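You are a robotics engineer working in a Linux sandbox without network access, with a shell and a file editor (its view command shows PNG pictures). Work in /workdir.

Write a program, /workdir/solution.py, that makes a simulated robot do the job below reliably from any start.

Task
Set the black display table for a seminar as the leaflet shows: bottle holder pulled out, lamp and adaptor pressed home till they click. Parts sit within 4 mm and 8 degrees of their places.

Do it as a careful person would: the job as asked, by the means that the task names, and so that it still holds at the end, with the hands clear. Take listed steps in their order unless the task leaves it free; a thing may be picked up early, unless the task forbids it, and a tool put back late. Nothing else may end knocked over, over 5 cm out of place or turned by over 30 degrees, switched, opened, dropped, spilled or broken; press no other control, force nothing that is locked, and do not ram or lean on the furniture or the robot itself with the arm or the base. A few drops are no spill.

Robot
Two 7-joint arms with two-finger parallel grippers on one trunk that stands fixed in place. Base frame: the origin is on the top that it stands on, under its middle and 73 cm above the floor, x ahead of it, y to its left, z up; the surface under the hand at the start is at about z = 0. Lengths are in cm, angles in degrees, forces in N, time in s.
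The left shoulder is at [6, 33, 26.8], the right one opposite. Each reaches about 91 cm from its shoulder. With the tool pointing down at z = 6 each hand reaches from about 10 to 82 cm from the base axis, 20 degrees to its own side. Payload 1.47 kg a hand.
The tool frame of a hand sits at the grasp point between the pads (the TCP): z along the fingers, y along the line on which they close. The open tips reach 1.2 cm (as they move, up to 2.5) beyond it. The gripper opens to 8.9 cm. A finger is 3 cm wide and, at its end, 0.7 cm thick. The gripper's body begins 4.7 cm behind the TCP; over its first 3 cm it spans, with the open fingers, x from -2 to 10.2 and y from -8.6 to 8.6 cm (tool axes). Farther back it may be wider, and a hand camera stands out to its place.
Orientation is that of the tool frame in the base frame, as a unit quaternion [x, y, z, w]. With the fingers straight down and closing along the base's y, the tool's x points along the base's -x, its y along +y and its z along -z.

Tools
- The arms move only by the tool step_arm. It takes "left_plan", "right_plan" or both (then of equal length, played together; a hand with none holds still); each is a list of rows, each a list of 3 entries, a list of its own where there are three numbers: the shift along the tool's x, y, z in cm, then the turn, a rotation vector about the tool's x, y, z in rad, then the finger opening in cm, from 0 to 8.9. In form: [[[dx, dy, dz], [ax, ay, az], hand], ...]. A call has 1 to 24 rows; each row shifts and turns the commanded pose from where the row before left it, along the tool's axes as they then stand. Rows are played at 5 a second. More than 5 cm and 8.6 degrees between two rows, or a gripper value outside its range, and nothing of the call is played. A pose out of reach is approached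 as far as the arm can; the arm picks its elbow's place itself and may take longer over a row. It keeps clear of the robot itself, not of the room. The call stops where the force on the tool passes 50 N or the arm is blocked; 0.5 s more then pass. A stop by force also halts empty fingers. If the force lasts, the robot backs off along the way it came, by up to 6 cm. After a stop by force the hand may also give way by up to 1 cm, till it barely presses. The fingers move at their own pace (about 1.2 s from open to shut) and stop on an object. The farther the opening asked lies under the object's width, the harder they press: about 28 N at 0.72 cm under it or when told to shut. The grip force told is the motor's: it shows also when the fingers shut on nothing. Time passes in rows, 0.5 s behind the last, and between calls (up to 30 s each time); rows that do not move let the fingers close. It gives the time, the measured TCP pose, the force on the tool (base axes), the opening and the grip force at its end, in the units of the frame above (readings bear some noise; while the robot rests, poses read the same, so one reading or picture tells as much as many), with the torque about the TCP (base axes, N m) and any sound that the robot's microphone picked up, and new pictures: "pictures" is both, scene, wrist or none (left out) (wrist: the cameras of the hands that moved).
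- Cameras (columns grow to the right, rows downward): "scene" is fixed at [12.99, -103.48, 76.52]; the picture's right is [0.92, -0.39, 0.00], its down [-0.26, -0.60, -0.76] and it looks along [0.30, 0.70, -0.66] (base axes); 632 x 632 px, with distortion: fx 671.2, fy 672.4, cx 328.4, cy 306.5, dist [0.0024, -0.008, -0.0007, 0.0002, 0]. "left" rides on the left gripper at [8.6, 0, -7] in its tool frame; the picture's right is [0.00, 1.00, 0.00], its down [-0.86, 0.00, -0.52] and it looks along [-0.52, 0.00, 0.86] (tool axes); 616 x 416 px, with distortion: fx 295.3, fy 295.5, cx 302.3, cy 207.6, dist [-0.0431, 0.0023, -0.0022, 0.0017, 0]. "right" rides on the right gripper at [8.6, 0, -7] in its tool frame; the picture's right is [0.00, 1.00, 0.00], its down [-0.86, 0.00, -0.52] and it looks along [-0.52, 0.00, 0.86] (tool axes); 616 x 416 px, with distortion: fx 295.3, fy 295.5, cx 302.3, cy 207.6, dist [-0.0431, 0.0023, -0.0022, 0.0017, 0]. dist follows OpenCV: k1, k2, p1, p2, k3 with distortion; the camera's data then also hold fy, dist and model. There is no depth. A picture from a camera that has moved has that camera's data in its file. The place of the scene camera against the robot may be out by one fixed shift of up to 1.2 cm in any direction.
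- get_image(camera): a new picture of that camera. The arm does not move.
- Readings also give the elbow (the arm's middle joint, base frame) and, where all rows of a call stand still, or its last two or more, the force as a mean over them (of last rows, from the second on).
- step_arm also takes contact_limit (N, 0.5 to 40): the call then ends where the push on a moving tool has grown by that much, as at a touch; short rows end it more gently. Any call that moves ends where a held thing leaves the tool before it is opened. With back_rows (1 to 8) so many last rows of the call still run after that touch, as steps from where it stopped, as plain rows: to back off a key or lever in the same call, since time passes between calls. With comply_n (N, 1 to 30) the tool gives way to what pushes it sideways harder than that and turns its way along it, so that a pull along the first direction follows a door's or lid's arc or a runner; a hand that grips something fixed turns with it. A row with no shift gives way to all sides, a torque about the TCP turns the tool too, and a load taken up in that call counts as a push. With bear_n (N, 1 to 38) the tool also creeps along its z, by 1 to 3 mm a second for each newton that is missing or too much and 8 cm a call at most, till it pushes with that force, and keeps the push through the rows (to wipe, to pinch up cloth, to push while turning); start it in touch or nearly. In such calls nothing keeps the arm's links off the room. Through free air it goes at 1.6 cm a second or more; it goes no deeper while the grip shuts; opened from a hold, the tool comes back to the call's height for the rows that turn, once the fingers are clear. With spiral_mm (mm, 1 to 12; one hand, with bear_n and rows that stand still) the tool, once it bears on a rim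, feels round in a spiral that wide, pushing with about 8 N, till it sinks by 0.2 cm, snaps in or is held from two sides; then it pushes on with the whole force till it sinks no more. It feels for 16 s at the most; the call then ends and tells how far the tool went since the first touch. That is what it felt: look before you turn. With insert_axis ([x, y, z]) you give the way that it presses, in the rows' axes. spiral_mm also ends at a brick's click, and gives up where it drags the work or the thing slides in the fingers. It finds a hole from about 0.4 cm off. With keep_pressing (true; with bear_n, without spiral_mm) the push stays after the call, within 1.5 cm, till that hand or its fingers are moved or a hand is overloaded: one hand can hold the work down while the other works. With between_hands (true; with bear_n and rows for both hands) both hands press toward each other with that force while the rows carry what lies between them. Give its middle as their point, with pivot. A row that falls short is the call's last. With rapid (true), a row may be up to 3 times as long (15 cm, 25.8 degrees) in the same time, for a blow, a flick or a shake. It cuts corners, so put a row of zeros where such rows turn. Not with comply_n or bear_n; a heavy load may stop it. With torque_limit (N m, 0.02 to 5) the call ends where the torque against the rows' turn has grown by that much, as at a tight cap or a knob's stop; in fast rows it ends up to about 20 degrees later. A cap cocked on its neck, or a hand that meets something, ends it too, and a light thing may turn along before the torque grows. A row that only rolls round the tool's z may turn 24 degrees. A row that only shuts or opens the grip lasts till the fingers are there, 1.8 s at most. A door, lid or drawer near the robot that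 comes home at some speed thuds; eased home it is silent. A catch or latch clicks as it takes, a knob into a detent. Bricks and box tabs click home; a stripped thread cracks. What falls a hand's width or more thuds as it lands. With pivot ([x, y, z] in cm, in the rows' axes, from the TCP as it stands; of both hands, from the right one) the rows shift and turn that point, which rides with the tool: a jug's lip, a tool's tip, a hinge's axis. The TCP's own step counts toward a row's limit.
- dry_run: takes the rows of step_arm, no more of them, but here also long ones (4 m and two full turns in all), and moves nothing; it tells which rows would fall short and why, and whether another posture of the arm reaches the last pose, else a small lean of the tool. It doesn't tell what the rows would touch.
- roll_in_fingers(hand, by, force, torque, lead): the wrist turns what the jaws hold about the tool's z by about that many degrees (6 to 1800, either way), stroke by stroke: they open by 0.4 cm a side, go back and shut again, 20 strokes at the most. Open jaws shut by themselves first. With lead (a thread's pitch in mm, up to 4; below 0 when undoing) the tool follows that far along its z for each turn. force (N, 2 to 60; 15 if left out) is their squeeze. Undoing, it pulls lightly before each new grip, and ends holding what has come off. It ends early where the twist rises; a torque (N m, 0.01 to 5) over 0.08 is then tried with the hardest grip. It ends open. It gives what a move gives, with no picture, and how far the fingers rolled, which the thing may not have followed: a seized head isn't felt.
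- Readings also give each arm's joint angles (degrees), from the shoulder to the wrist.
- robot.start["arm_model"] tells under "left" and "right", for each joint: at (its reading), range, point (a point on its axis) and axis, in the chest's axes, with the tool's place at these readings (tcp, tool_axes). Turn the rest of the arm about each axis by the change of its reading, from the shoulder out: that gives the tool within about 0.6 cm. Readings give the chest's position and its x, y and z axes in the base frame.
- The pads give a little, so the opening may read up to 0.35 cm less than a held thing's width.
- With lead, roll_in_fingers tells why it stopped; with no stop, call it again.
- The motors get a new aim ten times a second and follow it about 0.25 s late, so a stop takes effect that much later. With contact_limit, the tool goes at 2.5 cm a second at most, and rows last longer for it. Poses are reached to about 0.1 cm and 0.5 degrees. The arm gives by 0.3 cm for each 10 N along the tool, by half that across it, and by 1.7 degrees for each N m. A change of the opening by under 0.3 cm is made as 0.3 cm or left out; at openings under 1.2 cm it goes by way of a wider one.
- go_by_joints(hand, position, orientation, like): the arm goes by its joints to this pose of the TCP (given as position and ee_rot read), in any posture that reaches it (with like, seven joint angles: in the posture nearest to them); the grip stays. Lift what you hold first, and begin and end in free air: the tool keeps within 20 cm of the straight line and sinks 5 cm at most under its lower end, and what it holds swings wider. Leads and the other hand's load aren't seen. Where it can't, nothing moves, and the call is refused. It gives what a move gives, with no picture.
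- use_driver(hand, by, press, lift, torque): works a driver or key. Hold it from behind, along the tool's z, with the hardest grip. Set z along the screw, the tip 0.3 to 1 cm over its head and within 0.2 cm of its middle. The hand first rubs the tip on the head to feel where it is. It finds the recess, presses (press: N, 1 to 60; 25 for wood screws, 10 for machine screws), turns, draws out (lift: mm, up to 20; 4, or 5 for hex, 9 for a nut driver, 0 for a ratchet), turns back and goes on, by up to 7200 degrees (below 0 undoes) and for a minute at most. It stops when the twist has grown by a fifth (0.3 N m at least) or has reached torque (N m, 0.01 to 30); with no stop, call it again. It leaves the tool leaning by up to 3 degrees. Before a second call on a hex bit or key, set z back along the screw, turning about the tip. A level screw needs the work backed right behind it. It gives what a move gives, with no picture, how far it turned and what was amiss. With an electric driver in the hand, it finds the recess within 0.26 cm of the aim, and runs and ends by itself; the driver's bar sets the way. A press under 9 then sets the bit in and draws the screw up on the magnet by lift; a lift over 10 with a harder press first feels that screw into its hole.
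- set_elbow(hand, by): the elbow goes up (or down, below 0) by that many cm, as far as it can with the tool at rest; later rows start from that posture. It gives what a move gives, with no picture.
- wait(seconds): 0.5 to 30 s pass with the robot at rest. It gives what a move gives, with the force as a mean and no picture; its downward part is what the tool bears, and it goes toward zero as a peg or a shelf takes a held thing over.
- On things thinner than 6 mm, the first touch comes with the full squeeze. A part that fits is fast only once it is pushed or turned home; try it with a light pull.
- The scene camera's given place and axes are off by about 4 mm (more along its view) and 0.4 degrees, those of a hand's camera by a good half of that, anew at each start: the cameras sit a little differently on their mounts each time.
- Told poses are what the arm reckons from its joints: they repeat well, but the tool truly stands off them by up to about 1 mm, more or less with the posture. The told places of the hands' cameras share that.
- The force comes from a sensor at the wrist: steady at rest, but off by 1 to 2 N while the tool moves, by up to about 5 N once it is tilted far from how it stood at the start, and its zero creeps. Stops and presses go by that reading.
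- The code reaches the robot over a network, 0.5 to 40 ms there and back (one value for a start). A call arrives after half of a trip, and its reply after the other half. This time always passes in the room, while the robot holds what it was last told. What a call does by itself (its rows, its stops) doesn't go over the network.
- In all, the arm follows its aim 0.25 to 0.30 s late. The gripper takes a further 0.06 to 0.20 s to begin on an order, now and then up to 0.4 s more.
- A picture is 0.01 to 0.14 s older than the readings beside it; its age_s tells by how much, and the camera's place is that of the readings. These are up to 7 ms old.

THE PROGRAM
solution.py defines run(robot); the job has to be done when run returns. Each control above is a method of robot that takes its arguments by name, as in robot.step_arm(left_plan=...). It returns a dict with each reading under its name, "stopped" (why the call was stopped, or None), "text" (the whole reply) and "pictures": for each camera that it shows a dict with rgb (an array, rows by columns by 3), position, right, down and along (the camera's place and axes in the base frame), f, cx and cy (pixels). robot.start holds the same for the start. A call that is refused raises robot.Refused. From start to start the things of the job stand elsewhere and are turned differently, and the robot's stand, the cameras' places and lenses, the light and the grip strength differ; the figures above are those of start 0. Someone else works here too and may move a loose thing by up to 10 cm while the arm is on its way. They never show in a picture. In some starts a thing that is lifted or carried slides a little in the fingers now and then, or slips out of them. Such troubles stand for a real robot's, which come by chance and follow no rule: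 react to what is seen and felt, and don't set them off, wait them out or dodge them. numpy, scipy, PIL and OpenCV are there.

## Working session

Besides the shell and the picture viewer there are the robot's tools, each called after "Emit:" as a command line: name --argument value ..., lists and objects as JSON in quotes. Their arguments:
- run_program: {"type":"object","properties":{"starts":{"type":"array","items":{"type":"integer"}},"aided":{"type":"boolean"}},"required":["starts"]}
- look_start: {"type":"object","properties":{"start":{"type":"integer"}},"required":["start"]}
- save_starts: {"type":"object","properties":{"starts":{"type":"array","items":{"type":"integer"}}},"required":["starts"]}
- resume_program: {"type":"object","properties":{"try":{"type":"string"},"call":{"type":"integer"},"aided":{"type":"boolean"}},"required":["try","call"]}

Start 0 reads:
clock: 0.0
left_position: [46.19, -2.29, 33.84]
left_ee_rot: [0.0, 1.0, 0.0, 0.0]
left_wrist_force: [0.0, 0.0, 0.0]
left_wrist_torque: [0.0, 0.0, 0.0]
left_opening: 8.88
left_grasp_force: 0.0
left_joint angles: [34.5, 11.6, 7.8, 84.5, -1.6, 83.9, -137.7]
left_elbow: [14.71, 26.2, 54.41]
right_position: [8.74, -72.95, 28.88]
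right_ee_rot: [0.0, 1.0, 0.0, 0.0]
right_wrist_force: [0.0, 0.0, 0.0]
right_wrist_torque: [0.0, 0.0, 0.0]
right_opening: 8.88
right_grasp_force: 0.1
right_joint angles: [-77.2, -15.2, -7.9, 122.6, -2.2, 72.5, 95.8]
right_elbow: [4.68, -30.49, 56.38]
chest position: [-0.0, 0.0, 26.79]
chest axes: [[1.0, 0.0, 0.0], [0.0, 1.0, 0.0], [0.0, 0.0, 1.0]]
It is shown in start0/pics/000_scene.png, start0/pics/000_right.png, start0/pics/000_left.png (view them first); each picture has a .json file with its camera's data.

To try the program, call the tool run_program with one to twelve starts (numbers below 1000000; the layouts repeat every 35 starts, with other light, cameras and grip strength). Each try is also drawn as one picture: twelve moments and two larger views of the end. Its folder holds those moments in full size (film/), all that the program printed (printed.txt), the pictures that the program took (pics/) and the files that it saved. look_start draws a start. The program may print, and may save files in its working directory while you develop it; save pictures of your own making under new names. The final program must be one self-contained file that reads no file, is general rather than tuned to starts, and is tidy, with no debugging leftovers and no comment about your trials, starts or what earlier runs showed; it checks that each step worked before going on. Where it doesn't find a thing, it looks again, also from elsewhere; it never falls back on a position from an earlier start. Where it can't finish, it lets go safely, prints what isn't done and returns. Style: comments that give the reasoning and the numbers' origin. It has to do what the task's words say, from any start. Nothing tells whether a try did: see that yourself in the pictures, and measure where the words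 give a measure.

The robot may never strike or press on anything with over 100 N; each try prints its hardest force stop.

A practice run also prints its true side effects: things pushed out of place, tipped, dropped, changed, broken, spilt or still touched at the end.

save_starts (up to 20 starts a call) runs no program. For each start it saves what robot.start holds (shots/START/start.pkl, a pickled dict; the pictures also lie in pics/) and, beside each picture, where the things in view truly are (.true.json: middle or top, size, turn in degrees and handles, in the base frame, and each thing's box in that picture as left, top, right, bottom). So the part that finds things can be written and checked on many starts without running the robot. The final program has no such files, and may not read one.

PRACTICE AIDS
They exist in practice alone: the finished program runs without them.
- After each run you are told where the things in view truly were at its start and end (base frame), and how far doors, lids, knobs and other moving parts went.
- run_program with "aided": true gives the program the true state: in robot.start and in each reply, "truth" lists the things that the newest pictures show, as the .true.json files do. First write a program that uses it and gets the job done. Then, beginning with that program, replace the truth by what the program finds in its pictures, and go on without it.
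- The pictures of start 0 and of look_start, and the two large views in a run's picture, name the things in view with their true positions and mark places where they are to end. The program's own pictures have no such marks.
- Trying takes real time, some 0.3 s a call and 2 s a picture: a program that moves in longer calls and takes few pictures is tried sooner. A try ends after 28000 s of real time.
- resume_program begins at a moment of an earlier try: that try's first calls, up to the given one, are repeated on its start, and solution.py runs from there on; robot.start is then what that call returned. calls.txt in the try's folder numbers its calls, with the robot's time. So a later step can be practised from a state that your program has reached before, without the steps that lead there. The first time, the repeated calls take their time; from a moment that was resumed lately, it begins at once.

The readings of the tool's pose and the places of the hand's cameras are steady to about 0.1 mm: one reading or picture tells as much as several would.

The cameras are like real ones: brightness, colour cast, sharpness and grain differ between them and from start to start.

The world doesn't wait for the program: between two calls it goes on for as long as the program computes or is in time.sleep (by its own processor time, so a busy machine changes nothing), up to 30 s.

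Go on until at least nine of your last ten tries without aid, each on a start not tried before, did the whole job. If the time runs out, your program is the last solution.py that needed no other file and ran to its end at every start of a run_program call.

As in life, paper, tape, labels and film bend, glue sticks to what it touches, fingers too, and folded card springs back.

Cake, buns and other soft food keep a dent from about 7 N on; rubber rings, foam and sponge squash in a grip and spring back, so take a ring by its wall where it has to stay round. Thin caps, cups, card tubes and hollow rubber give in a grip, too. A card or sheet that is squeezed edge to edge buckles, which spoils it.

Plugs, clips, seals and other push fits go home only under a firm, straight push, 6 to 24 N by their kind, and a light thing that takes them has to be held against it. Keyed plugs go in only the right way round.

```bash
cd /workdir; ls -laR . | head -50; cat start0/pics/*.json; nproc; python3 -c "import cv2, scipy, numpy; print(cv2.__version__, scipy.__version__, numpy.__version__)"; pip list 2>/dev/null
```

```text
.:
total 16
drwxr-xr-x  4 agent agent 4096 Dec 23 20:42 .
drwxr-xr-x 22 root  root  4096 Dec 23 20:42 ..
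drwxr-xr-x  2 agent agent 4096 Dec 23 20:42 pics
drwxr-xr-x  3 agent agent 4096 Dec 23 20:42 start0

./pics:
total 8
drwxr-xr-x 2 agent agent 4096 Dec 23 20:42 .
drwxr-xr-x 4 agent agent 4096 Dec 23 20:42 ..

./start0:
total 12
drwxr-xr-x 3 agent agent 4096 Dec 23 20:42 .
drwxr-xr-x 4 agent agent 4096 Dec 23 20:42 ..
drwxr-xr-x 2 agent agent 4096 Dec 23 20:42 pics

./start0/pics:
total 1268
drwxr-xr-x 2 agent agent   4096 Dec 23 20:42 .
drwxr-xr-x 3 agent agent   4096 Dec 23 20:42 ..
-rw-r--r-- 1 agent agent    272 Jan  1  1970 000_left.json
-rw-r--r-- 1 agent agent 355423 Jan  1  1970 000_left.png
-rw-r--r-- 1 agent agent    270 Jan  1  1970 000_right.json
-rw-r--r-- 1 agent agent 336878 Jan  1  1970 000_right.png
-rw-r--r-- 1 agent agent    274 Jan  1  1970 000_scene.json
-rw-r--r-- 1 agent agent 580494 Jan  1  1970 000_scene.png
{"position": [37.63, -2.26, 40.86], "right": [0.0009, 1.0, 0.0002], "down": [0.8552, -0.0009, 0.5182], "along": [0.5182, -0.0004, -0.8552], "f": 295.3, "cx": 302.3, "cy": 207.6, "fy": 295.5, "dist": [-0.0431, 0.0023, -0.0022, 0.0017, 0], "model": "radial", "age_s": 0.101}{"position": [0.16, -73.01, 35.84], "right": [0.0009, 1.0, 0.0003], "down": [0.8554, -0.0009, 0.518], "along": [0.518, -0.0002, -0.8554], "f": 295.3, "cx": 302.3, "cy": 207.6, "fy": 295.5, "dist": [-0.0431, 0.0023, -0.0022, 0.0017, 0], "model": "radial", "age_s": 0.085}{"position": [12.99, -103.48, 76.52], "right": [0.9199, -0.3923, 0.0], "down": [-0.2569, -0.6025, -0.7557], "along": [0.2964, 0.6951, -0.655], "f": 671.2, "cx": 328.4, "cy": 306.5, "fy": 672.4, "dist": [0.0024, -0.008, -0.0007, 0.0002, 0], "model": "radial", "age_s": 0.077}2
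4.12.0 1.16.1 2.3.5
```

View /workdir/start0/pics/000_scene.png

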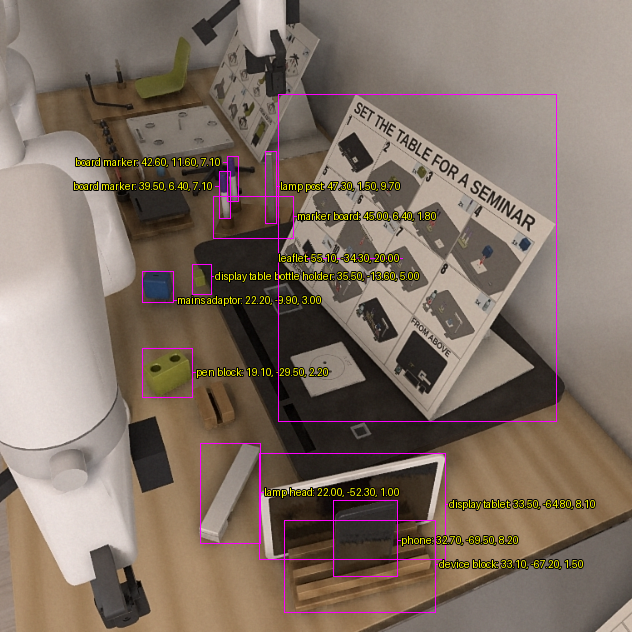

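View /workdir/start0/pics/000_right.png

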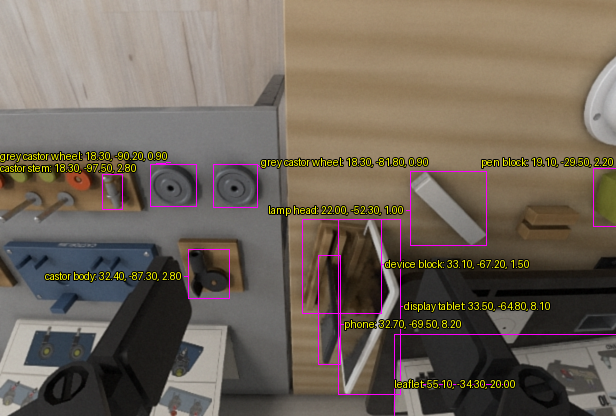

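View /workdir/start0/pics/000_left.png

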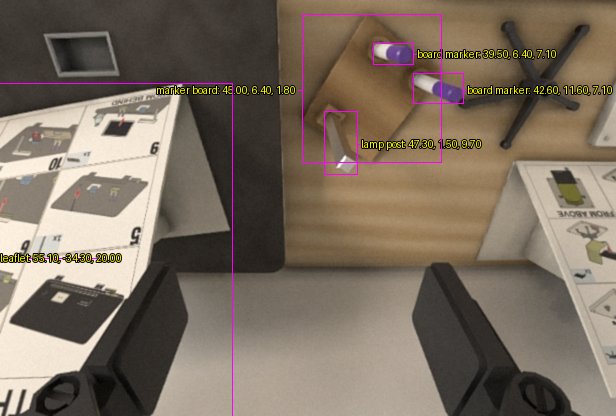

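Emit:
save_starts --starts '[0,1,2,3,4,5,6,7,8,9,10,11,12,13,14,15,16,17,18,19]'

```text
shots/0: start.pkl, pics/000_scene.true.json, pics/000_right.true.json, pics/000_left.true.json
shots/1: start.pkl, pics/000_scene.true.json, pics/000_right.true.json, pics/000_left.true.json
shots/2: start.pkl, pics/000_scene.true.json, pics/000_right.true.json, pics/000_left.true.json
shots/3: start.pkl, pics/000_scene.true.json, pics/000_right.true.json, pics/000_left.true.json
shots/4: start.pkl, pics/000_scene.true.json, pics/000_right.true.json, pics/000_left.true.json
shots/5: start.pkl, pics/000_scene.true.json, pics/000_right.true.json, pics/000_left.true.json
shots/6: start.pkl, pics/000_scene.true.json, pics/000_right.true.json, pics/000_left.true.json
shots/7: start.pkl, pics/000_scene.true.json, pics/000_right.true.json, pics/000_left.true.json
shots/8: start.pkl, pics/000_scene.true.json, pics/000_right.true.json, pics/000_left.true.json
shots/9: start.pkl, pics/000_scene.true.json, pics/000_right.true.json, pics/000_left.true.json
shots/10: start.pkl, pics/000_scene.true.json, pics/000_right.true.json, pics/000_left.true.json
shots/11: start.pkl, pics/000_scene.true.json, pics/000_right.true.json, pics/000_left.true.json
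shots/12: start.pkl, pics/000_scene.true.json, pics/000_right.true.json, pics/000_left.true.json
shots/13: start.pkl, pics/000_scene.true.json, pics/000_right.true.json, pics/000_left.true.json
shots/14: start.pkl, pics/000_scene.true.json, pics/000_right.true.json, pics/000_left.true.json
shots/15: start.pkl, pics/000_scene.true.json, pics/000_right.true.json, pics/000_left.true.json
shots/16: start.pkl, pics/000_scene.true.json, pics/000_right.true.json, pics/000_left.true.json
shots/17: start.pkl, pics/000_scene.true.json, pics/000_right.true.json, pics/000_left.true.json
shots/18: start.pkl, pics/000_scene.true.json, pics/000_right.true.json, pics/000_left.true.json
shots/19: start.pkl, pics/000_scene.true.json, pics/000_right.true.json, pics/000_left.true.json
```

Emit:
look_start --start 1

```text
clock: 0.0
left_position: [46.17, -3.23, 30.0]
left_ee_rot: [0.0, 1.0, 0.0, 0.0]
left_wrist_force: [0.0, 0.0, 0.0]
left_wrist_torque: [0.0, 0.0, 0.0]
left_opening: 8.87
left_grasp_force: 0.2
left_joint angles: [36.3, 12.4, 6.5, 89.9, -1.4, 77.8, -137.0]
left_elbow: [14.8, 25.81, 54.28]
right_position: [54.98, -33.01, 29.95]
right_ee_rot: [0.001, 1.0, 0.001, 0.001]
right_wrist_force: [0.0, 0.0, 0.0]
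right_wrist_torque: [0.0, 0.0, 0.0]
right_opening: 8.87
right_grasp_force: 0.0
right_joint angles: [104.5, -36.9, -82.1, 100.6, -36.6, 86.2, -152.8]
right_elbow: [15.3, -48.18, 50.7]
chest position: [-0.01, 0.01, 26.79]
chest axes: [[1.0, 0.0, 0.0], [0.0, 1.0, 0.0], [0.0, 0.0, 1.0]]
pictures: runs/002_start1/pics/000_scene.png, runs/002_start1/pics/000_right.png, runs/002_start1/pics/000_left.png
```

```bash
cd /workdir; ls -la shots/0 shots/0/pics runs runs/*; for f in shots/0/pics/*.true.json; do echo $f; cat $f; echo; done; python3 -c "
import pickle
d=pickle.load(open('shots/0/start.pkl','rb'))
for k,v in d.items():
    if k=='pictures':
        for c,p in v.items(): print(c,{a:(b if a!='rgb' else b.shape) for a,b in p.items()})
    else: print(k,repr(v))
"
```

```text
runs:
total 12
drwxr-xr-x 3 agent agent 4096 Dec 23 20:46 .
drwxr-xr-x 6 agent agent 4096 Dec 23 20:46 ..
drwxr-xr-x 3 agent agent 4096 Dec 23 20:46 002_start1

runs/002_start1:
total 12
drwxr-xr-x 3 agent agent 4096 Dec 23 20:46 .
drwxr-xr-x 3 agent agent 4096 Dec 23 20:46 ..
drwxr-xr-x 2 agent agent 4096 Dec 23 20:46 pics

shots/0:
total 2692
drwxr-xr-x  3 agent agent    4096 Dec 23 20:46 .
drwxr-xr-x 22 agent agent    4096 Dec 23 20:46 ..
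drwxr-xr-x  2 agent agent    4096 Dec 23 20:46 pics
-rw-r--r--  1 agent agent 2740774 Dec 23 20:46 start.pkl

shots/0/pics:
total 1300
drwxr-xr-x 2 agent agent   4096 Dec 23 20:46 .
drwxr-xr-x 3 agent agent   4096 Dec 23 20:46 ..
-rw-r--r-- 1 agent agent    272 Jan  1  1970 000_left.json
-rw-r--r-- 1 agent agent 364861 Jan  1  1970 000_left.png
-rw-r--r-- 1 agent agent   2339 Jan  1  1970 000_left.true.json
-rw-r--r-- 1 agent agent    270 Jan  1  1970 000_right.json
-rw-r--r-- 1 agent agent 337552 Jan  1  1970 000_right.png
-rw-r--r-- 1 agent agent   2489 Jan  1  1970 000_right.true.json
-rw-r--r-- 1 agent agent    274 Jan  1  1970 000_scene.json
-rw-r--r-- 1 agent agent 587244 Jan  1  1970 000_scene.png
-rw-r--r-- 1 agent agent   2546 Jan  1  1970 000_scene.true.json
shots/0/pics/000_left.true.json
{"time_s": 0.0, "things": [{"name": "display tablet", "centre": [33.5, -64.8, 8.1], "size": [21.3, 1.0, 13.8], "yaw": -9.0, "tilt": 0, "foot_top_z": [1.2, 15.0]}, {"name": "phone", "centre": [32.7, -69.5, 8.2], "size": [6.8, 0.8, 14.0], "yaw": -9.0, "tilt": 0, "foot_top_z": [1.2, 15.2]}, {"name": "board marker", "centre": [42.6, 11.6, 7.1], "size": [1.4, 1.4, 11.8], "yaw": -121.0, "tilt": 0, "foot_top_z": [1.2, 13.0], "box": [413, 73, 463, 103]}, {"name": "board marker", "centre": [39.5, 6.4, 7.1], "size": [1.4, 1.4, 11.8], "yaw": -121.0, "tilt": 0, "foot_top_z": [1.2, 13.0], "box": [373, 43, 413, 64]}, {"name": "pen block", "centre": [19.1, -29.5, 2.2], "size": [6.0, 3.2, 4.4], "yaw": 16.0, "tilt": 0, "foot_top_z": [0.0, 4.4]}, {"name": "lamp post", "centre": [47.3, 1.5, 9.7], "size": [1.2, 1.2, 17.0], "yaw": -121.0, "tilt": 0, "foot_top_z": [1.2, 18.2], "box": [324, 111, 357, 174]}, {"name": "lamp head", "centre": [22.0, -52.3, 1.0], "size": [13.8, 2.6, 2.0], "yaw": -131.0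, "tilt": 0, "foot_top_z": [0.0, 2.0]}, {"name": "mains adaptor", "centre": [22.2, -9.9, 3.0], "size": [4.4, 3.0, 5.9], "yaw": 152.0, "tilt": 0, "foot_top_z": [0.0, 5.9]}, {"name": "grey castor wheel", "centre": [18.3, -81.8, 0.9], "size": [5.5, 5.5, 1.8], "yaw": -90.0, "tilt": 0, "foot_top_z": [0.0, 1.8]}, {"name": "display table bottle holder", "centre": [35.5, -13.6, 5.0], "handles": [[28.7, -13.6, 6.2]], "moves": "slides", "axis": [-1.0, 0.0, 0.0], "now": 0.0, "shut_open": [0.0, 8.6]}, {"name": "marker board", "centre": [45.0, 6.4, 1.8], "size": [11.6, 14.0, 3.6], "yaw": -121.0, "tilt": 0, "foot_top_z": [0.0, 3.6], "box": [302, 14, 441, 162]}, {"name": "grey castor wheel", "centre": [18.3, -90.2, 0.9], "size": [5.5, 5.5, 1.8], "yaw": -90.0, "tilt": 0, "foot_top_z": [0.0, 1.8]}, {"name": "castor stem", "centre": [18.3, -97.5, 2.8], "size": [1.6, 1.6, 4.6], "yaw": -90.0, "tilt": 90, "foot_top_z": [2.0, 3.6]}, {"name": "device block", "centre": [33.1, -67.2, 1.5], "size": [9.0, 17.0, 3.0], "yaw": -99.0, "tilt": 0, "foot_top_z": [0.0, 3.0]}, {"name": "leaflet", "centre": [55.1, -34.3, 20.0], "size": [42.0, 19.3, 26.5], "yaw": -82.0, "tilt": 0, "foot_top_z": [6.7, 33.2], "box": [-17, 83, 232, 431]}, {"name": "castor body", "centre": [32.4, -87.3, 2.8], "size": [5.3, 2.7, 7.9], "yaw": -90.0, "tilt": 90, "foot_top_z": [1.4, 4.1]}]}
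shots/0/pics/000_right.true.json
{"time_s": 0.0, "things": [{"name": "display tablet", "centre": [33.5, -64.8, 8.1], "size": [21.3, 1.0, 13.8], "yaw": -9.0, "tilt": 0, "foot_top_z": [1.2, 15.0], "box": [338, 219, 400, 394]}, {"name": "phone", "centre": [32.7, -69.5, 8.2], "size": [6.8, 0.8, 14.0], "yaw": -9.0, "tilt": 0, "foot_top_z": [1.2, 15.2], "box": [318, 255, 340, 364]}, {"name": "board marker", "centre": [42.6, 11.6, 7.1], "size": [1.4, 1.4, 11.8], "yaw": -121.0, "tilt": 0, "foot_top_z": [1.2, 13.0]}, {"name": "board marker", "centre": [39.5, 6.4, 7.1], "size": [1.4, 1.4, 11.8], "yaw": -121.0, "tilt": 0, "foot_top_z": [1.2, 13.0]}, {"name": "pen block", "centre": [19.1, -29.5, 2.2], "size": [6.0, 3.2, 4.4], "yaw": 16.0, "tilt": 0, "foot_top_z": [0.0, 4.4], "box": [593, 168, 627, 226]}, {"name": "lamp post", "centre": [47.3, 1.5, 9.7], "size": [1.2, 1.2, 17.0], "yaw": -121.0, "tilt": 0, "foot_top_z": [1.2, 18.2]}, {"name": "lamp head", "centre": [22.0, -52.3, 1.0], "size": [13.8, 2.6, 2.0], "yaw": -131.0, "tilt": 0, "foot_top_z": [0.0, 2.0], "box": [410, 171, 486, 245]}, {"name": "mains adaptor", "centre": [22.2, -9.9, 3.0], "size": [4.4, 3.0, 5.9], "yaw": 152.0, "tilt": 0, "foot_top_z": [0.0, 5.9]}, {"name": "grey castor wheel", "centre": [18.3, -81.8, 0.9], "size": [5.5, 5.5, 1.8], "yaw": -90.0, "tilt": 0, "foot_top_z": [0.0, 1.8], "box": [213, 164, 257, 207]}, {"name": "display table bottle holder", "centre": [35.5, -13.6, 5.0], "handles": [[28.7, -13.6, 6.2]], "moves": "slides", "axis": [-1.0, 0.0, 0.0], "now": 0.0, "shut_open": [0.0, 8.6]}, {"name": "marker board", "centre": [45.0, 6.4, 1.8], "size": [11.6, 14.0, 3.6], "yaw": -121.0, "tilt": 0, "foot_top_z": [0.0, 3.6]}, {"name": "grey castor wheel", "centre": [18.3, -90.2, 0.9], "size": [5.5, 5.5, 1.8], "yaw":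 -90.0, "tilt": 0, "foot_top_z": [0.0, 1.8], "box": [150, 164, 196, 206]}, {"name": "castor stem", "centre": [18.3, -97.5, 2.8], "size": [1.6, 1.6, 4.6], "yaw": -90.0, "tilt": 90, "foot_top_z": [2.0, 3.6], "box": [102, 174, 122, 209]}, {"name": "device block", "centre": [33.1, -67.2, 1.5], "size": [9.0, 17.0, 3.0], "yaw": -99.0, "tilt": 0, "foot_top_z": [0.0, 3.0], "box": [302, 219, 381, 313]}, {"name": "leaflet", "centre": [55.1, -34.3, 20.0], "size": [42.0, 19.3, 26.5], "yaw": -82.0, "tilt": 0, "foot_top_z": [6.7, 33.2], "box": [394, 334, 624, 431]}, {"name": "castor body", "centre": [32.4, -87.3, 2.8], "size": [5.3, 2.7, 7.9], "yaw": -90.0, "tilt": 90, "foot_top_z": [1.4, 4.1], "box": [188, 249, 229, 298]}]}
shots/0/pics/000_scene.true.json
{"time_s": 0.0, "things": [{"name": "display tablet", "centre": [33.5, -64.8, 8.1], "size": [21.3, 1.0, 13.8], "yaw": -9.0, "tilt": 0, "foot_top_z": [1.2, 15.0], "box": [259, 453, 445, 559]}, {"name": "phone", "centre": [32.7, -69.5, 8.2], "size": [6.8, 0.8, 14.0], "yaw": -9.0, "tilt": 0, "foot_top_z": [1.2, 15.2], "box": [333, 500, 397, 576]}, {"name": "board marker", "centre": [42.6, 11.6, 7.1], "size": [1.4, 1.4, 11.8], "yaw": -121.0, "tilt": 0, "foot_top_z": [1.2, 13.0], "box": [227, 156, 238, 201]}, {"name": "board marker", "centre": [39.5, 6.4, 7.1], "size": [1.4, 1.4, 11.8], "yaw": -121.0, "tilt": 0, "foot_top_z": [1.2, 13.0], "box": [219, 171, 230, 218]}, {"name": "pen block", "centre": [19.1, -29.5, 2.2], "size": [6.0, 3.2, 4.4], "yaw": 16.0, "tilt": 0, "foot_top_z": [0.0, 4.4], "box": [142, 348, 192, 397]}, {"name": "lamp post", "centre": [47.3, 1.5, 9.7], "size": [1.2, 1.2, 17.0], "yaw": -121.0, "tilt": 0, "foot_top_z": [1.2, 18.2], "box": [265, 151, 276, 223]}, {"name": "lamp head", "centre": [22.0, -52.3, 1.0], "size":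 [13.8, 2.6, 2.0], "yaw": -131.0, "tilt": 0, "foot_top_z": [0.0, 2.0], "box": [200, 443, 260, 543]}, {"name": "mains adaptor", "centre": [22.2, -9.9, 3.0], "size": [4.4, 3.0, 5.9], "yaw": 152.0, "tilt": 0, "foot_top_z": [0.0, 5.9], "box": [142, 271, 173, 302]}, {"name": "grey castor wheel", "centre": [18.3, -81.8, 0.9], "size": [5.5, 5.5, 1.8], "yaw": -90.0, "tilt": 0, "foot_top_z": [0.0, 1.8]}, {"name": "display table bottle holder", "centre": [35.5, -13.6, 5.0], "handles": [[28.7, -13.6, 6.2]], "moves": "slides", "axis": [-1.0, 0.0, 0.0], "now": 0.0, "shut_open": [0.0, 8.6], "box": [192, 264, 211, 294]}, {"name": "marker board", "centre": [45.0, 6.4, 1.8], "size": [11.6, 14.0, 3.6], "yaw": -121.0, "tilt": 0, "foot_top_z": [0.0, 3.6], "box": [213, 196, 293, 238]}, {"name": "grey castor wheel", "centre": [18.3, -90.2, 0.9], "size": [5.5, 5.5, 1.8], "yaw": -90.0, "tilt": 0, "foot_top_z": [0.0, 1.8]}, {"name": "castor stem", "centre": [18.3, -97.5, 2.8], "size": [1.6, 1.6, 4.6], "yaw": -90.0, "tilt": 90, "foot_top_z": [2.0, 3.6]}, {"name": "device block", "centre": [33.1, -67.2, 1.5], "size": [9.0, 17.0, 3.0], "yaw": -99.0, "tilt": 0, "foot_top_z": [0.0, 3.0], "box": [284, 520, 435, 612]}, {"name": "leaflet", "centre": [55.1, -34.3, 20.0], "size": [42.0, 19.3, 26.5], "yaw": -82.0, "tilt": 0, "foot_top_z": [6.7, 33.2], "box": [278, 94, 556, 421]}, {"name": "castor body", "centre": [32.4, -87.3, 2.8], "size": [5.3, 2.7, 7.9], "yaw": -90.0, "tilt": 90, "foot_top_z": [1.4, 4.1]}]}
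stopped None
text 'clock: 0.0\nleft_position: [46.19, -2.29, 33.84]\nleft_ee_rot: [0.0, 1.0, 0.0, 0.0]\nleft_wrist_force: [0.0, 0.0, 0.0]\nleft_wrist_torque: [0.0, 0.0, 0.0]\nleft_opening: 8.88\nleft_grasp_force: 0.0\nleft_joint angles: [34.5, 11.6, 7.8, 84.5, -1.6, 83.9, -137.7]\nleft_elbow: [14.71, 26.2, 54.41]\nright_position: [8.74, -72.95, 28.88]\nright_ee_rot: [0.0, 1.0, 0.0, 0.0]\nright_wrist_force: [0.0, 0.0, 0.0]\nright_wrist_torque: [0.0, 0.0, 0.0]\nright_opening: 8.88\nright_grasp_force: 0.1\nright_joint angles: [-77.2, -15.2, -7.9, 122.6, -2.2, 72.5, 95.8]\nright_elbow: [4.68, -30.49, 56.38]\nchest position: [-0.0, 0.0, 26.79]\nchest axes: [[1.0, 0.0, 0.0], [0.0, 1.0, 0.0], [0.0, 0.0, 1.0]]'
clock 0.0
left_position [46.19, -2.29, 33.84]
left_ee_rot [0.0, 1.0, 0.0, 0.0]
left_wrist_force [0.0, 0.0, 0.0]
left_wrist_torque [0.0, 0.0, 0.0]
left_opening 8.88
left_grasp_force 0.0
left_joint angles [34.5, 11.6, 7.8, 84.5, -1.6, 83.9, -137.7]
left_elbow [14.71, 26.2, 54.41]
right_position [8.74, -72.95, 28.88]
right_ee_rot [0.0, 1.0, 0.0, 0.0]
right_wrist_force [0.0, 0.0, 0.0]
right_wrist_torque [0.0, 0.0, 0.0]
right_opening 8.88
right_grasp_force 0.1
right_joint angles [-77.2, -15.2, -7.9, 122.6, -2.2, 72.5, 95.8]
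right_elbow [4.68, -30.49, 56.38]
chest position [-0.0, 0.0, 26.79]
chest axes [[1.0, 0.0, 0.0], [0.0, 1.0, 0.0], [0.0, 0.0, 1.0]]
scene {'position': array([  12.99, -103.48,   76.52]), 'right': array([ 0.9199, -0.3923,  0.    ]), 'down': array([-0.2569, -0.6025, -0.7557]), 'along': array([ 0.2964,  0.6951, -0.655 ]), 'f': 671.2, 'cx': 328.4, 'cy': 306.5, 'fy': 672.4, 'dist': array([ 0.0024, -0.008 , -0.0007,  0.0002,  0.    ]), 'model': 'radial', 'age_s': 0.077, 'rgb': (632, 632, 3)}
right {'position': array([  0.16, -73.01,  35.84]), 'right': array([9.e-04, 1.e+00, 3.e-04]), 'down': array([ 0.8554, -0.0009,  0.518 ]), 'along': array([ 5.180e-01, -2.000e-04, -8.554e-01]), 'f': 295.3, 'cx': 302.3, 'cy': 207.6, 'fy': 295.5, 'dist': array([-0.0431,  0.0023, -0.0022,  0.0017,  0.    ]), 'model': 'radial', 'age_s': 0.085, 'rgb': (416, 616, 3)}
left {'position': array([37.63, -2.26, 40.86]), 'right': array([9.e-04, 1.e+00, 2.e-04]), 'down': array([ 0.8552, -0.0009,  0.5182]), 'along': array([ 5.182e-01, -4.000e-04, -8.552e-01]), 'f': 295.3, 'cx': 302.3, 'cy': 207.6, 'fy': 295.5, 'dist': array([-0.0431,  0.0023, -0.0022,  0.0017,  0.    ]), 'model': 'radial', 'age_s': 0.101, 'rgb': (416, 616, 3)}
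arm_model {'left': {'at': [34.5, 11.65, 7.84, 84.55, -1.6, 83.89, -137.66], 'range': [[-175.0, 175.0], [-116.0, 118.0], [-175.0, 175.0], [-3.0, 181.0], [-175.0, 175.0], [-95.0, 178.0], [-175.0, 175.0]], 'point': [[6.0, 33.0, 0.0], [6.0, 33.0, 0.0], [10.88, 29.65, 28.7], [14.67, 26.17, 27.65], [40.59, 2.84, 31.72], [40.59, 2.84, 31.72], [46.21, -2.28, 22.02]], 'axis': [[0.0, 0.0, -1.0], [0.5663, 0.8242, 0.0], [-0.1664, 0.1144, -0.9794], [0.6712, 0.7408, -0.0276], [-0.7349, 0.6698, 0.1061], [0.6736, 0.7391, 0.0002], [-0.0004, 0.0001, 1.0]], 'slides': [False, False, False, False, False, False, False], 'tcp': [46.22, -2.29, 7.04], 'tool_axes': [[-1.0, 0.0001, -0.0004], [0.0001, 1.0, -0.0001], [0.0004, -0.0001, -1.0]]}, 'right': {'at': [-77.24, -15.22, -7.87, 122.55, -2.16, 72.54, 95.81], 'range': [[-175.0, 175.0], [-116.0, 118.0], [-175.0, 175.0], [-3.0, 181.0], [-175.0, 175.0], [-95.0, 178.0], [-175.0, 175.0]], 'point': [[6.0, -33.0, 0.0], [6.0, -33.0, 0.0], [4.3, -25.5, 28.28], [4.71, -30.55, 29.64], [7.96, -65.39, 26.76], [7.96, -65.39, 26.76], [8.73, -72.96, 17.06]], 'axis': [[0.0, 0.0, 1.0], [0.9753, 0.2209, 0.0], [-0.058, 0.2561, 0.9649], [0.9953, 0.0899, 0.036], [0.0965, -0.9491, -0.2999], [0.9949, 0.1012, 0.0001], [0.0001, -0.0002, -1.0]], 'slides': [False, False, False, False, False, False, False], 'tcp': [8.73, -72.96, 2.08], 'tool_axes': [[-1.0, 0.0, -0.0001], [0.0, 1.0, -0.0002], [0.0001, -0.0002, -1.0]]}}
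```

View /workdir/runs/002_start1/pics/000_scene.png

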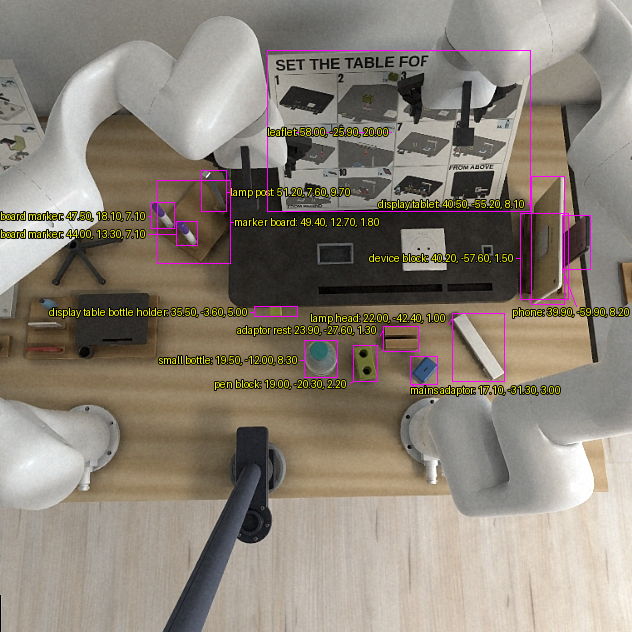

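```bash
cd /workdir; mkdir -p v; python3 -c "
import cv2, numpy as np
for g in range(0,20,4):
    ims=[cv2.imread(f'shots/{i}/pics/000_scene.png') for i in range(g,g+4)]
    print([i.shape for i in ims])
    ims=[cv2.resize(i,(700,700)) for i in ims]
    cv2.imwrite(f'v/sc{g}.png',np.vstack([np.hstack(ims[:2]),np.hstack(ims[2:])]))
"
python3 - <<'E'
import json,pickle
for i in range(20):
    t=json.load(open(f'/workdir/shots/{i}/pics/000_scene.true.json'))
    d=pickle.load(open(f'/workdir/shots/{i}/start.pkl','rb'))
    print('==',i,d['left_position'],d['right_position'],d['pictures']['scene']['position'], d['pictures']['scene']['f'], d['pictures']['left']['f'], d['pictures']['left']['rgb'].shape, d['chest position'])
    if i<3:
      for th in t['things']:
        print('   ',th['name'],th['centre'],th.get('size'),th.get('yaw'),th.get('tilt'),th.get('handles',''),th.get('axis',''))
E
```

```text
[(632, 632, 3), (632, 632, 3), (632, 632, 3), (632, 632, 3)]
[(632, 632, 3), (632, 632, 3), (632, 632, 3), (632, 632, 3)]
[(632, 632, 3), (632, 632, 3), (632, 632, 3), (632, 632, 3)]
[(632, 632, 3), (632, 632, 3), (632, 632, 3), (632, 632, 3)]
[(632, 632, 3), (632, 632, 3), (632, 632, 3), (632, 632, 3)]
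== 0 [46.19, -2.29, 33.84] [8.74, -72.95, 28.88] [  12.99 -103.48   76.52] 671.2 295.3 (416, 616, 3) [-0.0, 0.0, 26.79]
    display tablet [33.5, -64.8, 8.1] [21.3, 1.0, 13.8] -9.0 0  
    phone [32.7, -69.5, 8.2] [6.8, 0.8, 14.0] -9.0 0  
    board marker [42.6, 11.6, 7.1] [1.4, 1.4, 11.8] -121.0 0  
    board marker [39.5, 6.4, 7.1] [1.4, 1.4, 11.8] -121.0 0  
    pen block [19.1, -29.5, 2.2] [6.0, 3.2, 4.4] 16.0 0  
    lamp post [47.3, 1.5, 9.7] [1.2, 1.2, 17.0] -121.0 0  
    lamp head [22.0, -52.3, 1.0] [13.8, 2.6, 2.0] -131.0 0  
    mains adaptor [22.2, -9.9, 3.0] [4.4, 3.0, 5.9] 152.0 0  
    grey castor wheel [18.3, -81.8, 0.9] [5.5, 5.5, 1.8] -90.0 0  
    display table bottle holder [35.5, -13.6, 5.0] None None None [[28.7, -13.6, 6.2]] [-1.0, 0.0, 0.0]
    marker board [45.0, 6.4, 1.8] [11.6, 14.0, 3.6] -121.0 0  
    grey castor wheel [18.3, -90.2, 0.9] [5.5, 5.5, 1.8] -90.0 0  
    castor stem [18.3, -97.5, 2.8] [1.6, 1.6, 4.6] -90.0 90  
    device block [33.1, -67.2, 1.5] [9.0, 17.0, 3.0] -99.0 0  
    leaflet [55.1, -34.3, 20.0] [42.0, 19.3, 26.5] -82.0 0  
    castor body [32.4, -87.3, 2.8] [5.3, 2.7, 7.9] -90.0 90  
== 1 [46.17, -3.23, 30.0] [54.98, -33.01, 29.95] [  6.55 -13.64 108.67] 553.2 295.3 (416, 616, 3) [-0.01, 0.01, 26.79]
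    small bottle [19.5, -12.0, 8.3] [5.8, 5.8, 16.6] 79.0 0  
    display tablet [40.5, -55.2, 8.1] [21.3, 1.0, 13.8] -7.0 0  
    phone [39.9, -59.9, 8.2] [6.8, 0.8, 14.0] -7.0 0  
    board marker [47.5, 18.1, 7.1] [1.4, 1.4, 11.8] -127.0 0  
    board marker [44.0, 13.3, 7.1] [1.4, 1.4, 11.8] -127.0 0  
    pen block [19.0, -20.3, 2.2] [6.0, 3.2, 4.4] -170.0 0  
    lamp post [51.2, 7.6, 9.7] [1.2, 1.2, 17.0] -127.0 0  
    lamp head [22.0, -42.4, 1.0] [13.8, 2.6, 2.0] -150.0 0  
    mains adaptor [17.1, -31.3, 3.0] [4.4, 3.0, 5.9] -43.0 0  
    leaflet [58.0, -25.9, 20.0] [42.0, 19.3, 26.5] -90.0 0  
    display table bottle holder [35.5, -3.6, 5.0] None None None [[28.7, -3.6, 6.2]] [-1.0, 0.0, 0.0]
    marker board [49.4, 12.7, 1.8] [11.6, 14.0, 3.6] -127.0 0  
    device block [40.2, -57.6, 1.5] [9.0, 17.0, 3.0] -97.0 0  
    adaptor rest [23.9, -27.6, 1.3] [6.4, 4.4, 2.5] -90.0 0  
== 2 [44.59, 32.21, 27.86] [37.82, -10.0, 35.36] [ -4.1  -81.76  49.99] 789.0 295.3 (416, 616, 3) [-0.01, 0.0, 26.8]
    small bottle [22.7, 24.9, 8.3] [5.8, 5.8, 16.6] 89.0 0  
    display tablet [31.3, -35.5, 8.1] [21.3, 1.0, 13.8] 2.0 0  
    phone [31.4, -40.2, 8.2] [6.8, 0.8, 14.0] 2.0 0  
    board marker [32.0, 32.9, 7.1] [1.4, 1.4, 11.8] -91.0 0  
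    board marker [32.0, 26.9, 7.1] [1.4, 1.4, 11.8] -91.0 0  
    pen block [26.4, 2.7, 2.2] [6.0, 3.2, 4.4] 40.0 0  
    lamp post [41.2, 26.6, 9.7] [1.2, 1.2, 17.0] -91.0 0  
    lamp head [21.8, -20.6, 1.0] [13.8, 2.6, 2.0] 36.0 0  
    marker board [36.7, 29.7, 1.8] [11.6, 14.0, 3.6] -91.0 0  
    leaflet [57.5, -1.8, 20.0] [42.0, 19.3, 26.5] -87.0 0  
    display table bottle holder [35.5, 16.4, 5.0] None None None [[28.7, 16.4, 6.2]] [-1.0, 0.0, 0.0]
    model table [27.1, 48.5, 2.7] [13.7, 12.7, 1.6] -90.0 0  
    model star base [44.1, 56.9, 2.2] [16.4, 15.7, 4.4] -90.0 0  
    adaptor rest [23.9, -7.6, 1.3] [6.4, 4.4, 2.5] -90.0 0  
    model table rest [27.4, 53.2, 1.4] [25.5, 12.4, 2.8] -90.0 0  
    model bottle [31.8, 61.4, 3.5] [1.8, 1.8, 4.5] -90.0 0  
== 3 [38.48, -7.2, 37.18] [6.87, -73.04, 31.75] [  5.84 -91.19  86.29] 550.7 295.3 (416, 616, 3) [0.0, -0.01, 26.8]
== 4 [39.64, 39.77, 29.8] [39.01, -3.28, 28.6] [ -6.57  -2.01 105.45] 610.6 295.3 (416, 616, 3) [0.01, 0.01, 26.78]
== 5 [40.37, 22.56, 27.59] [43.75, -15.0, 26.91] [  7.21  -2.85 107.15] 602.5 295.3 (416, 616, 3) [0.0, -0.01, 26.81]
== 6 [33.61, 20.1, 36.15] [38.68, -6.28, 29.01] [  5.98 -92.37  39.64] 601.0 295.3 (416, 616, 3) [-0.02, 0.01, 26.79]
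== 7 [33.11, 20.99, 37.46] [38.6, -6.78, 31.12] [-8.85 -0.37 77.85] 292.9 295.3 (416, 616, 3) [0.0, 0.01, 26.79]
== 8 [44.09, 47.96, 30.42] [46.26, 1.68, 33.5] [ -5.16  -3.01 105.92] 650.6 295.3 (416, 616, 3) [-0.0, 0.01, 26.79]
== 9 [31.86, -3.27, 37.44] [28.77, -39.74, 28.5] [ -87.85 -180.95  128.03] 870.1 295.3 (416, 616, 3) [-0.02, 0.01, 26.8]
== 10 [40.38, 34.28, 28.35] [52.44, -3.21, 27.84] [-11.61  37.13  90.02] 705.7 295.3 (416, 616, 3) [0.02, 0.0, 26.8]
== 11 [52.75, 40.12, 28.15] [45.97, -5.7, 35.83] [ 7.01 55.52 95.16] 614.0 295.3 (416, 616, 3) [0.0, -0.02, 26.79]
== 12 [49.43, -0.83, 33.29] [48.62, -39.16, 29.66] [ -0.78 -83.05  76.15] 650.3 295.3 (416, 616, 3) [0.01, 0.0, 26.8]
== 13 [38.51, 25.66, 34.8] [45.15, -10.34, 27.7] [-9.19 -0.   77.55] 341.8 295.3 (416, 616, 3) [-0.01, 0.01, 26.81]
== 14 [39.13, 24.72, 29.57] [44.3, -13.37, 29.17] [ -1.45  11.08 108.29] 648.8 295.3 (416, 616, 3) [-0.0, 0.0, 26.8]
== 15 [36.55, 28.42, 34.54] [52.9, -3.13, 32.02] [  5.67   1.51 109.33] 639.4 295.3 (416, 616, 3) [-0.01, -0.02, 26.8]
== 16 [44.22, 37.49, 31.68] [38.33, -8.09, 33.17] [  4.92 -17.2  105.65] 544.4 295.3 (416, 616, 3) [0.0, -0.02, 26.79]
== 17 [32.93, 32.49, 36.14] [46.24, -2.06, 30.49] [ -3.22   8.96 106.94] 634.9 295.3 (416, 616, 3) [0.0, -0.0, 26.8]
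== 18 [38.93, 4.11, 31.31] [35.86, -29.3, 31.52] [ -30.33 -104.    158.33] 870.1 295.3 (416, 616, 3) [0.01, 0.02, 26.82]
== 19 [39.7, 42.43, 27.88] [46.25, -1.31, 37.37] [ -3.92   0.37 108.41] 632.7 295.3 (416, 616, 3) [0.0, 0.0, 26.79]
```

View /workdir/v/sc0.png

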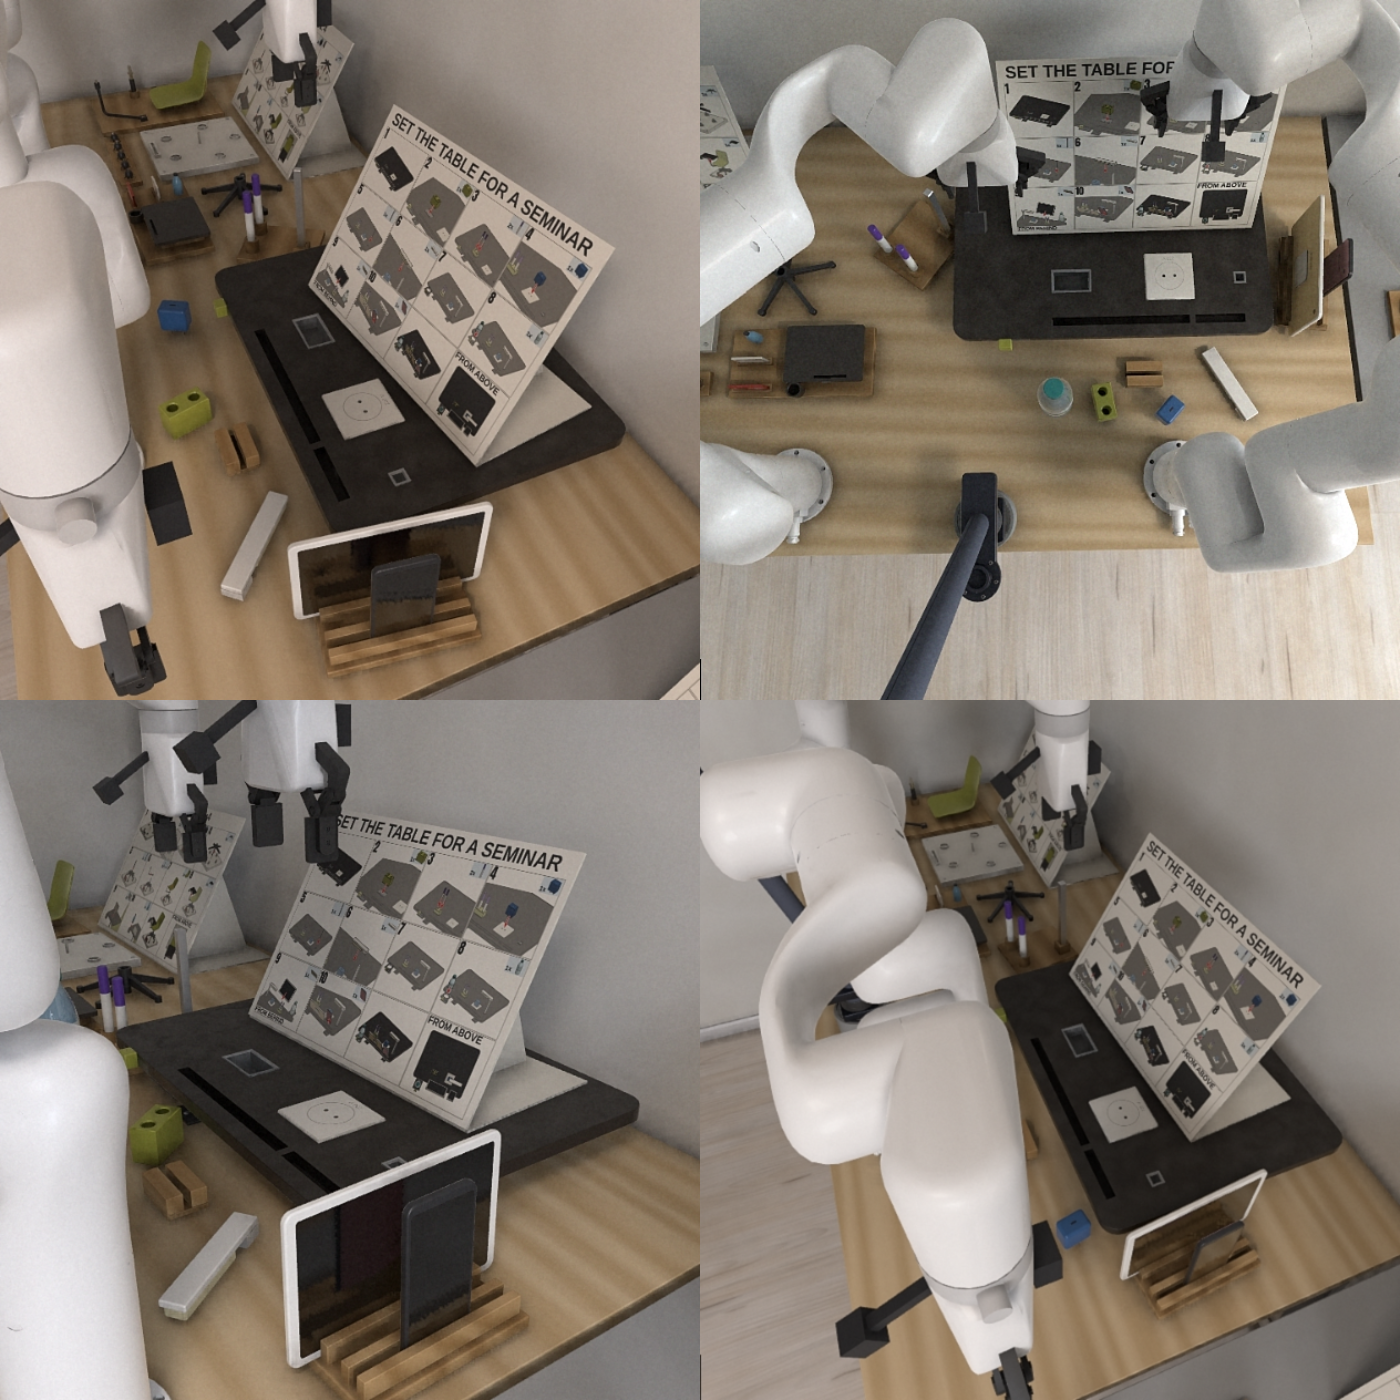

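Emit:
save_starts --starts '[20,21,22,23,24,25,26,27,28,29,30,31,32,33,34]'

```text
shots/20: start.pkl, pics/000_scene.true.json, pics/000_right.true.json, pics/000_left.true.json
shots/21: start.pkl, pics/000_scene.true.json, pics/000_right.true.json, pics/000_left.true.json
shots/22: start.pkl, pics/000_scene.true.json, pics/000_right.true.json, pics/000_left.true.json
shots/23: start.pkl, pics/000_scene.true.json, pics/000_right.true.json, pics/000_left.true.json
shots/24: start.pkl, pics/000_scene.true.json, pics/000_right.true.json, pics/000_left.true.json
shots/25: start.pkl, pics/000_scene.true.json, pics/000_right.true.json, pics/000_left.true.json
shots/26: start.pkl, pics/000_scene.true.json, pics/000_right.true.json, pics/000_left.true.json
shots/27: start.pkl, pics/000_scene.true.json, pics/000_right.true.json, pics/000_left.true.json
shots/28: start.pkl, pics/000_scene.true.json, pics/000_right.true.json, pics/000_left.true.json
shots/29: start.pkl, pics/000_scene.true.json, pics/000_right.true.json, pics/000_left.true.json
shots/30: start.pkl, pics/000_scene.true.json, pics/000_right.true.json, pics/000_left.true.json
shots/31: start.pkl, pics/000_scene.true.json, pics/000_right.true.json, pics/000_left.true.json
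shots/32: start.pkl, pics/000_scene.true.json, pics/000_right.true.json, pics/000_left.true.json
shots/33: start.pkl, pics/000_scene.true.json, pics/000_right.true.json, pics/000_left.true.json
shots/34: start.pkl, pics/000_scene.true.json, pics/000_right.true.json, pics/000_left.true.json
```

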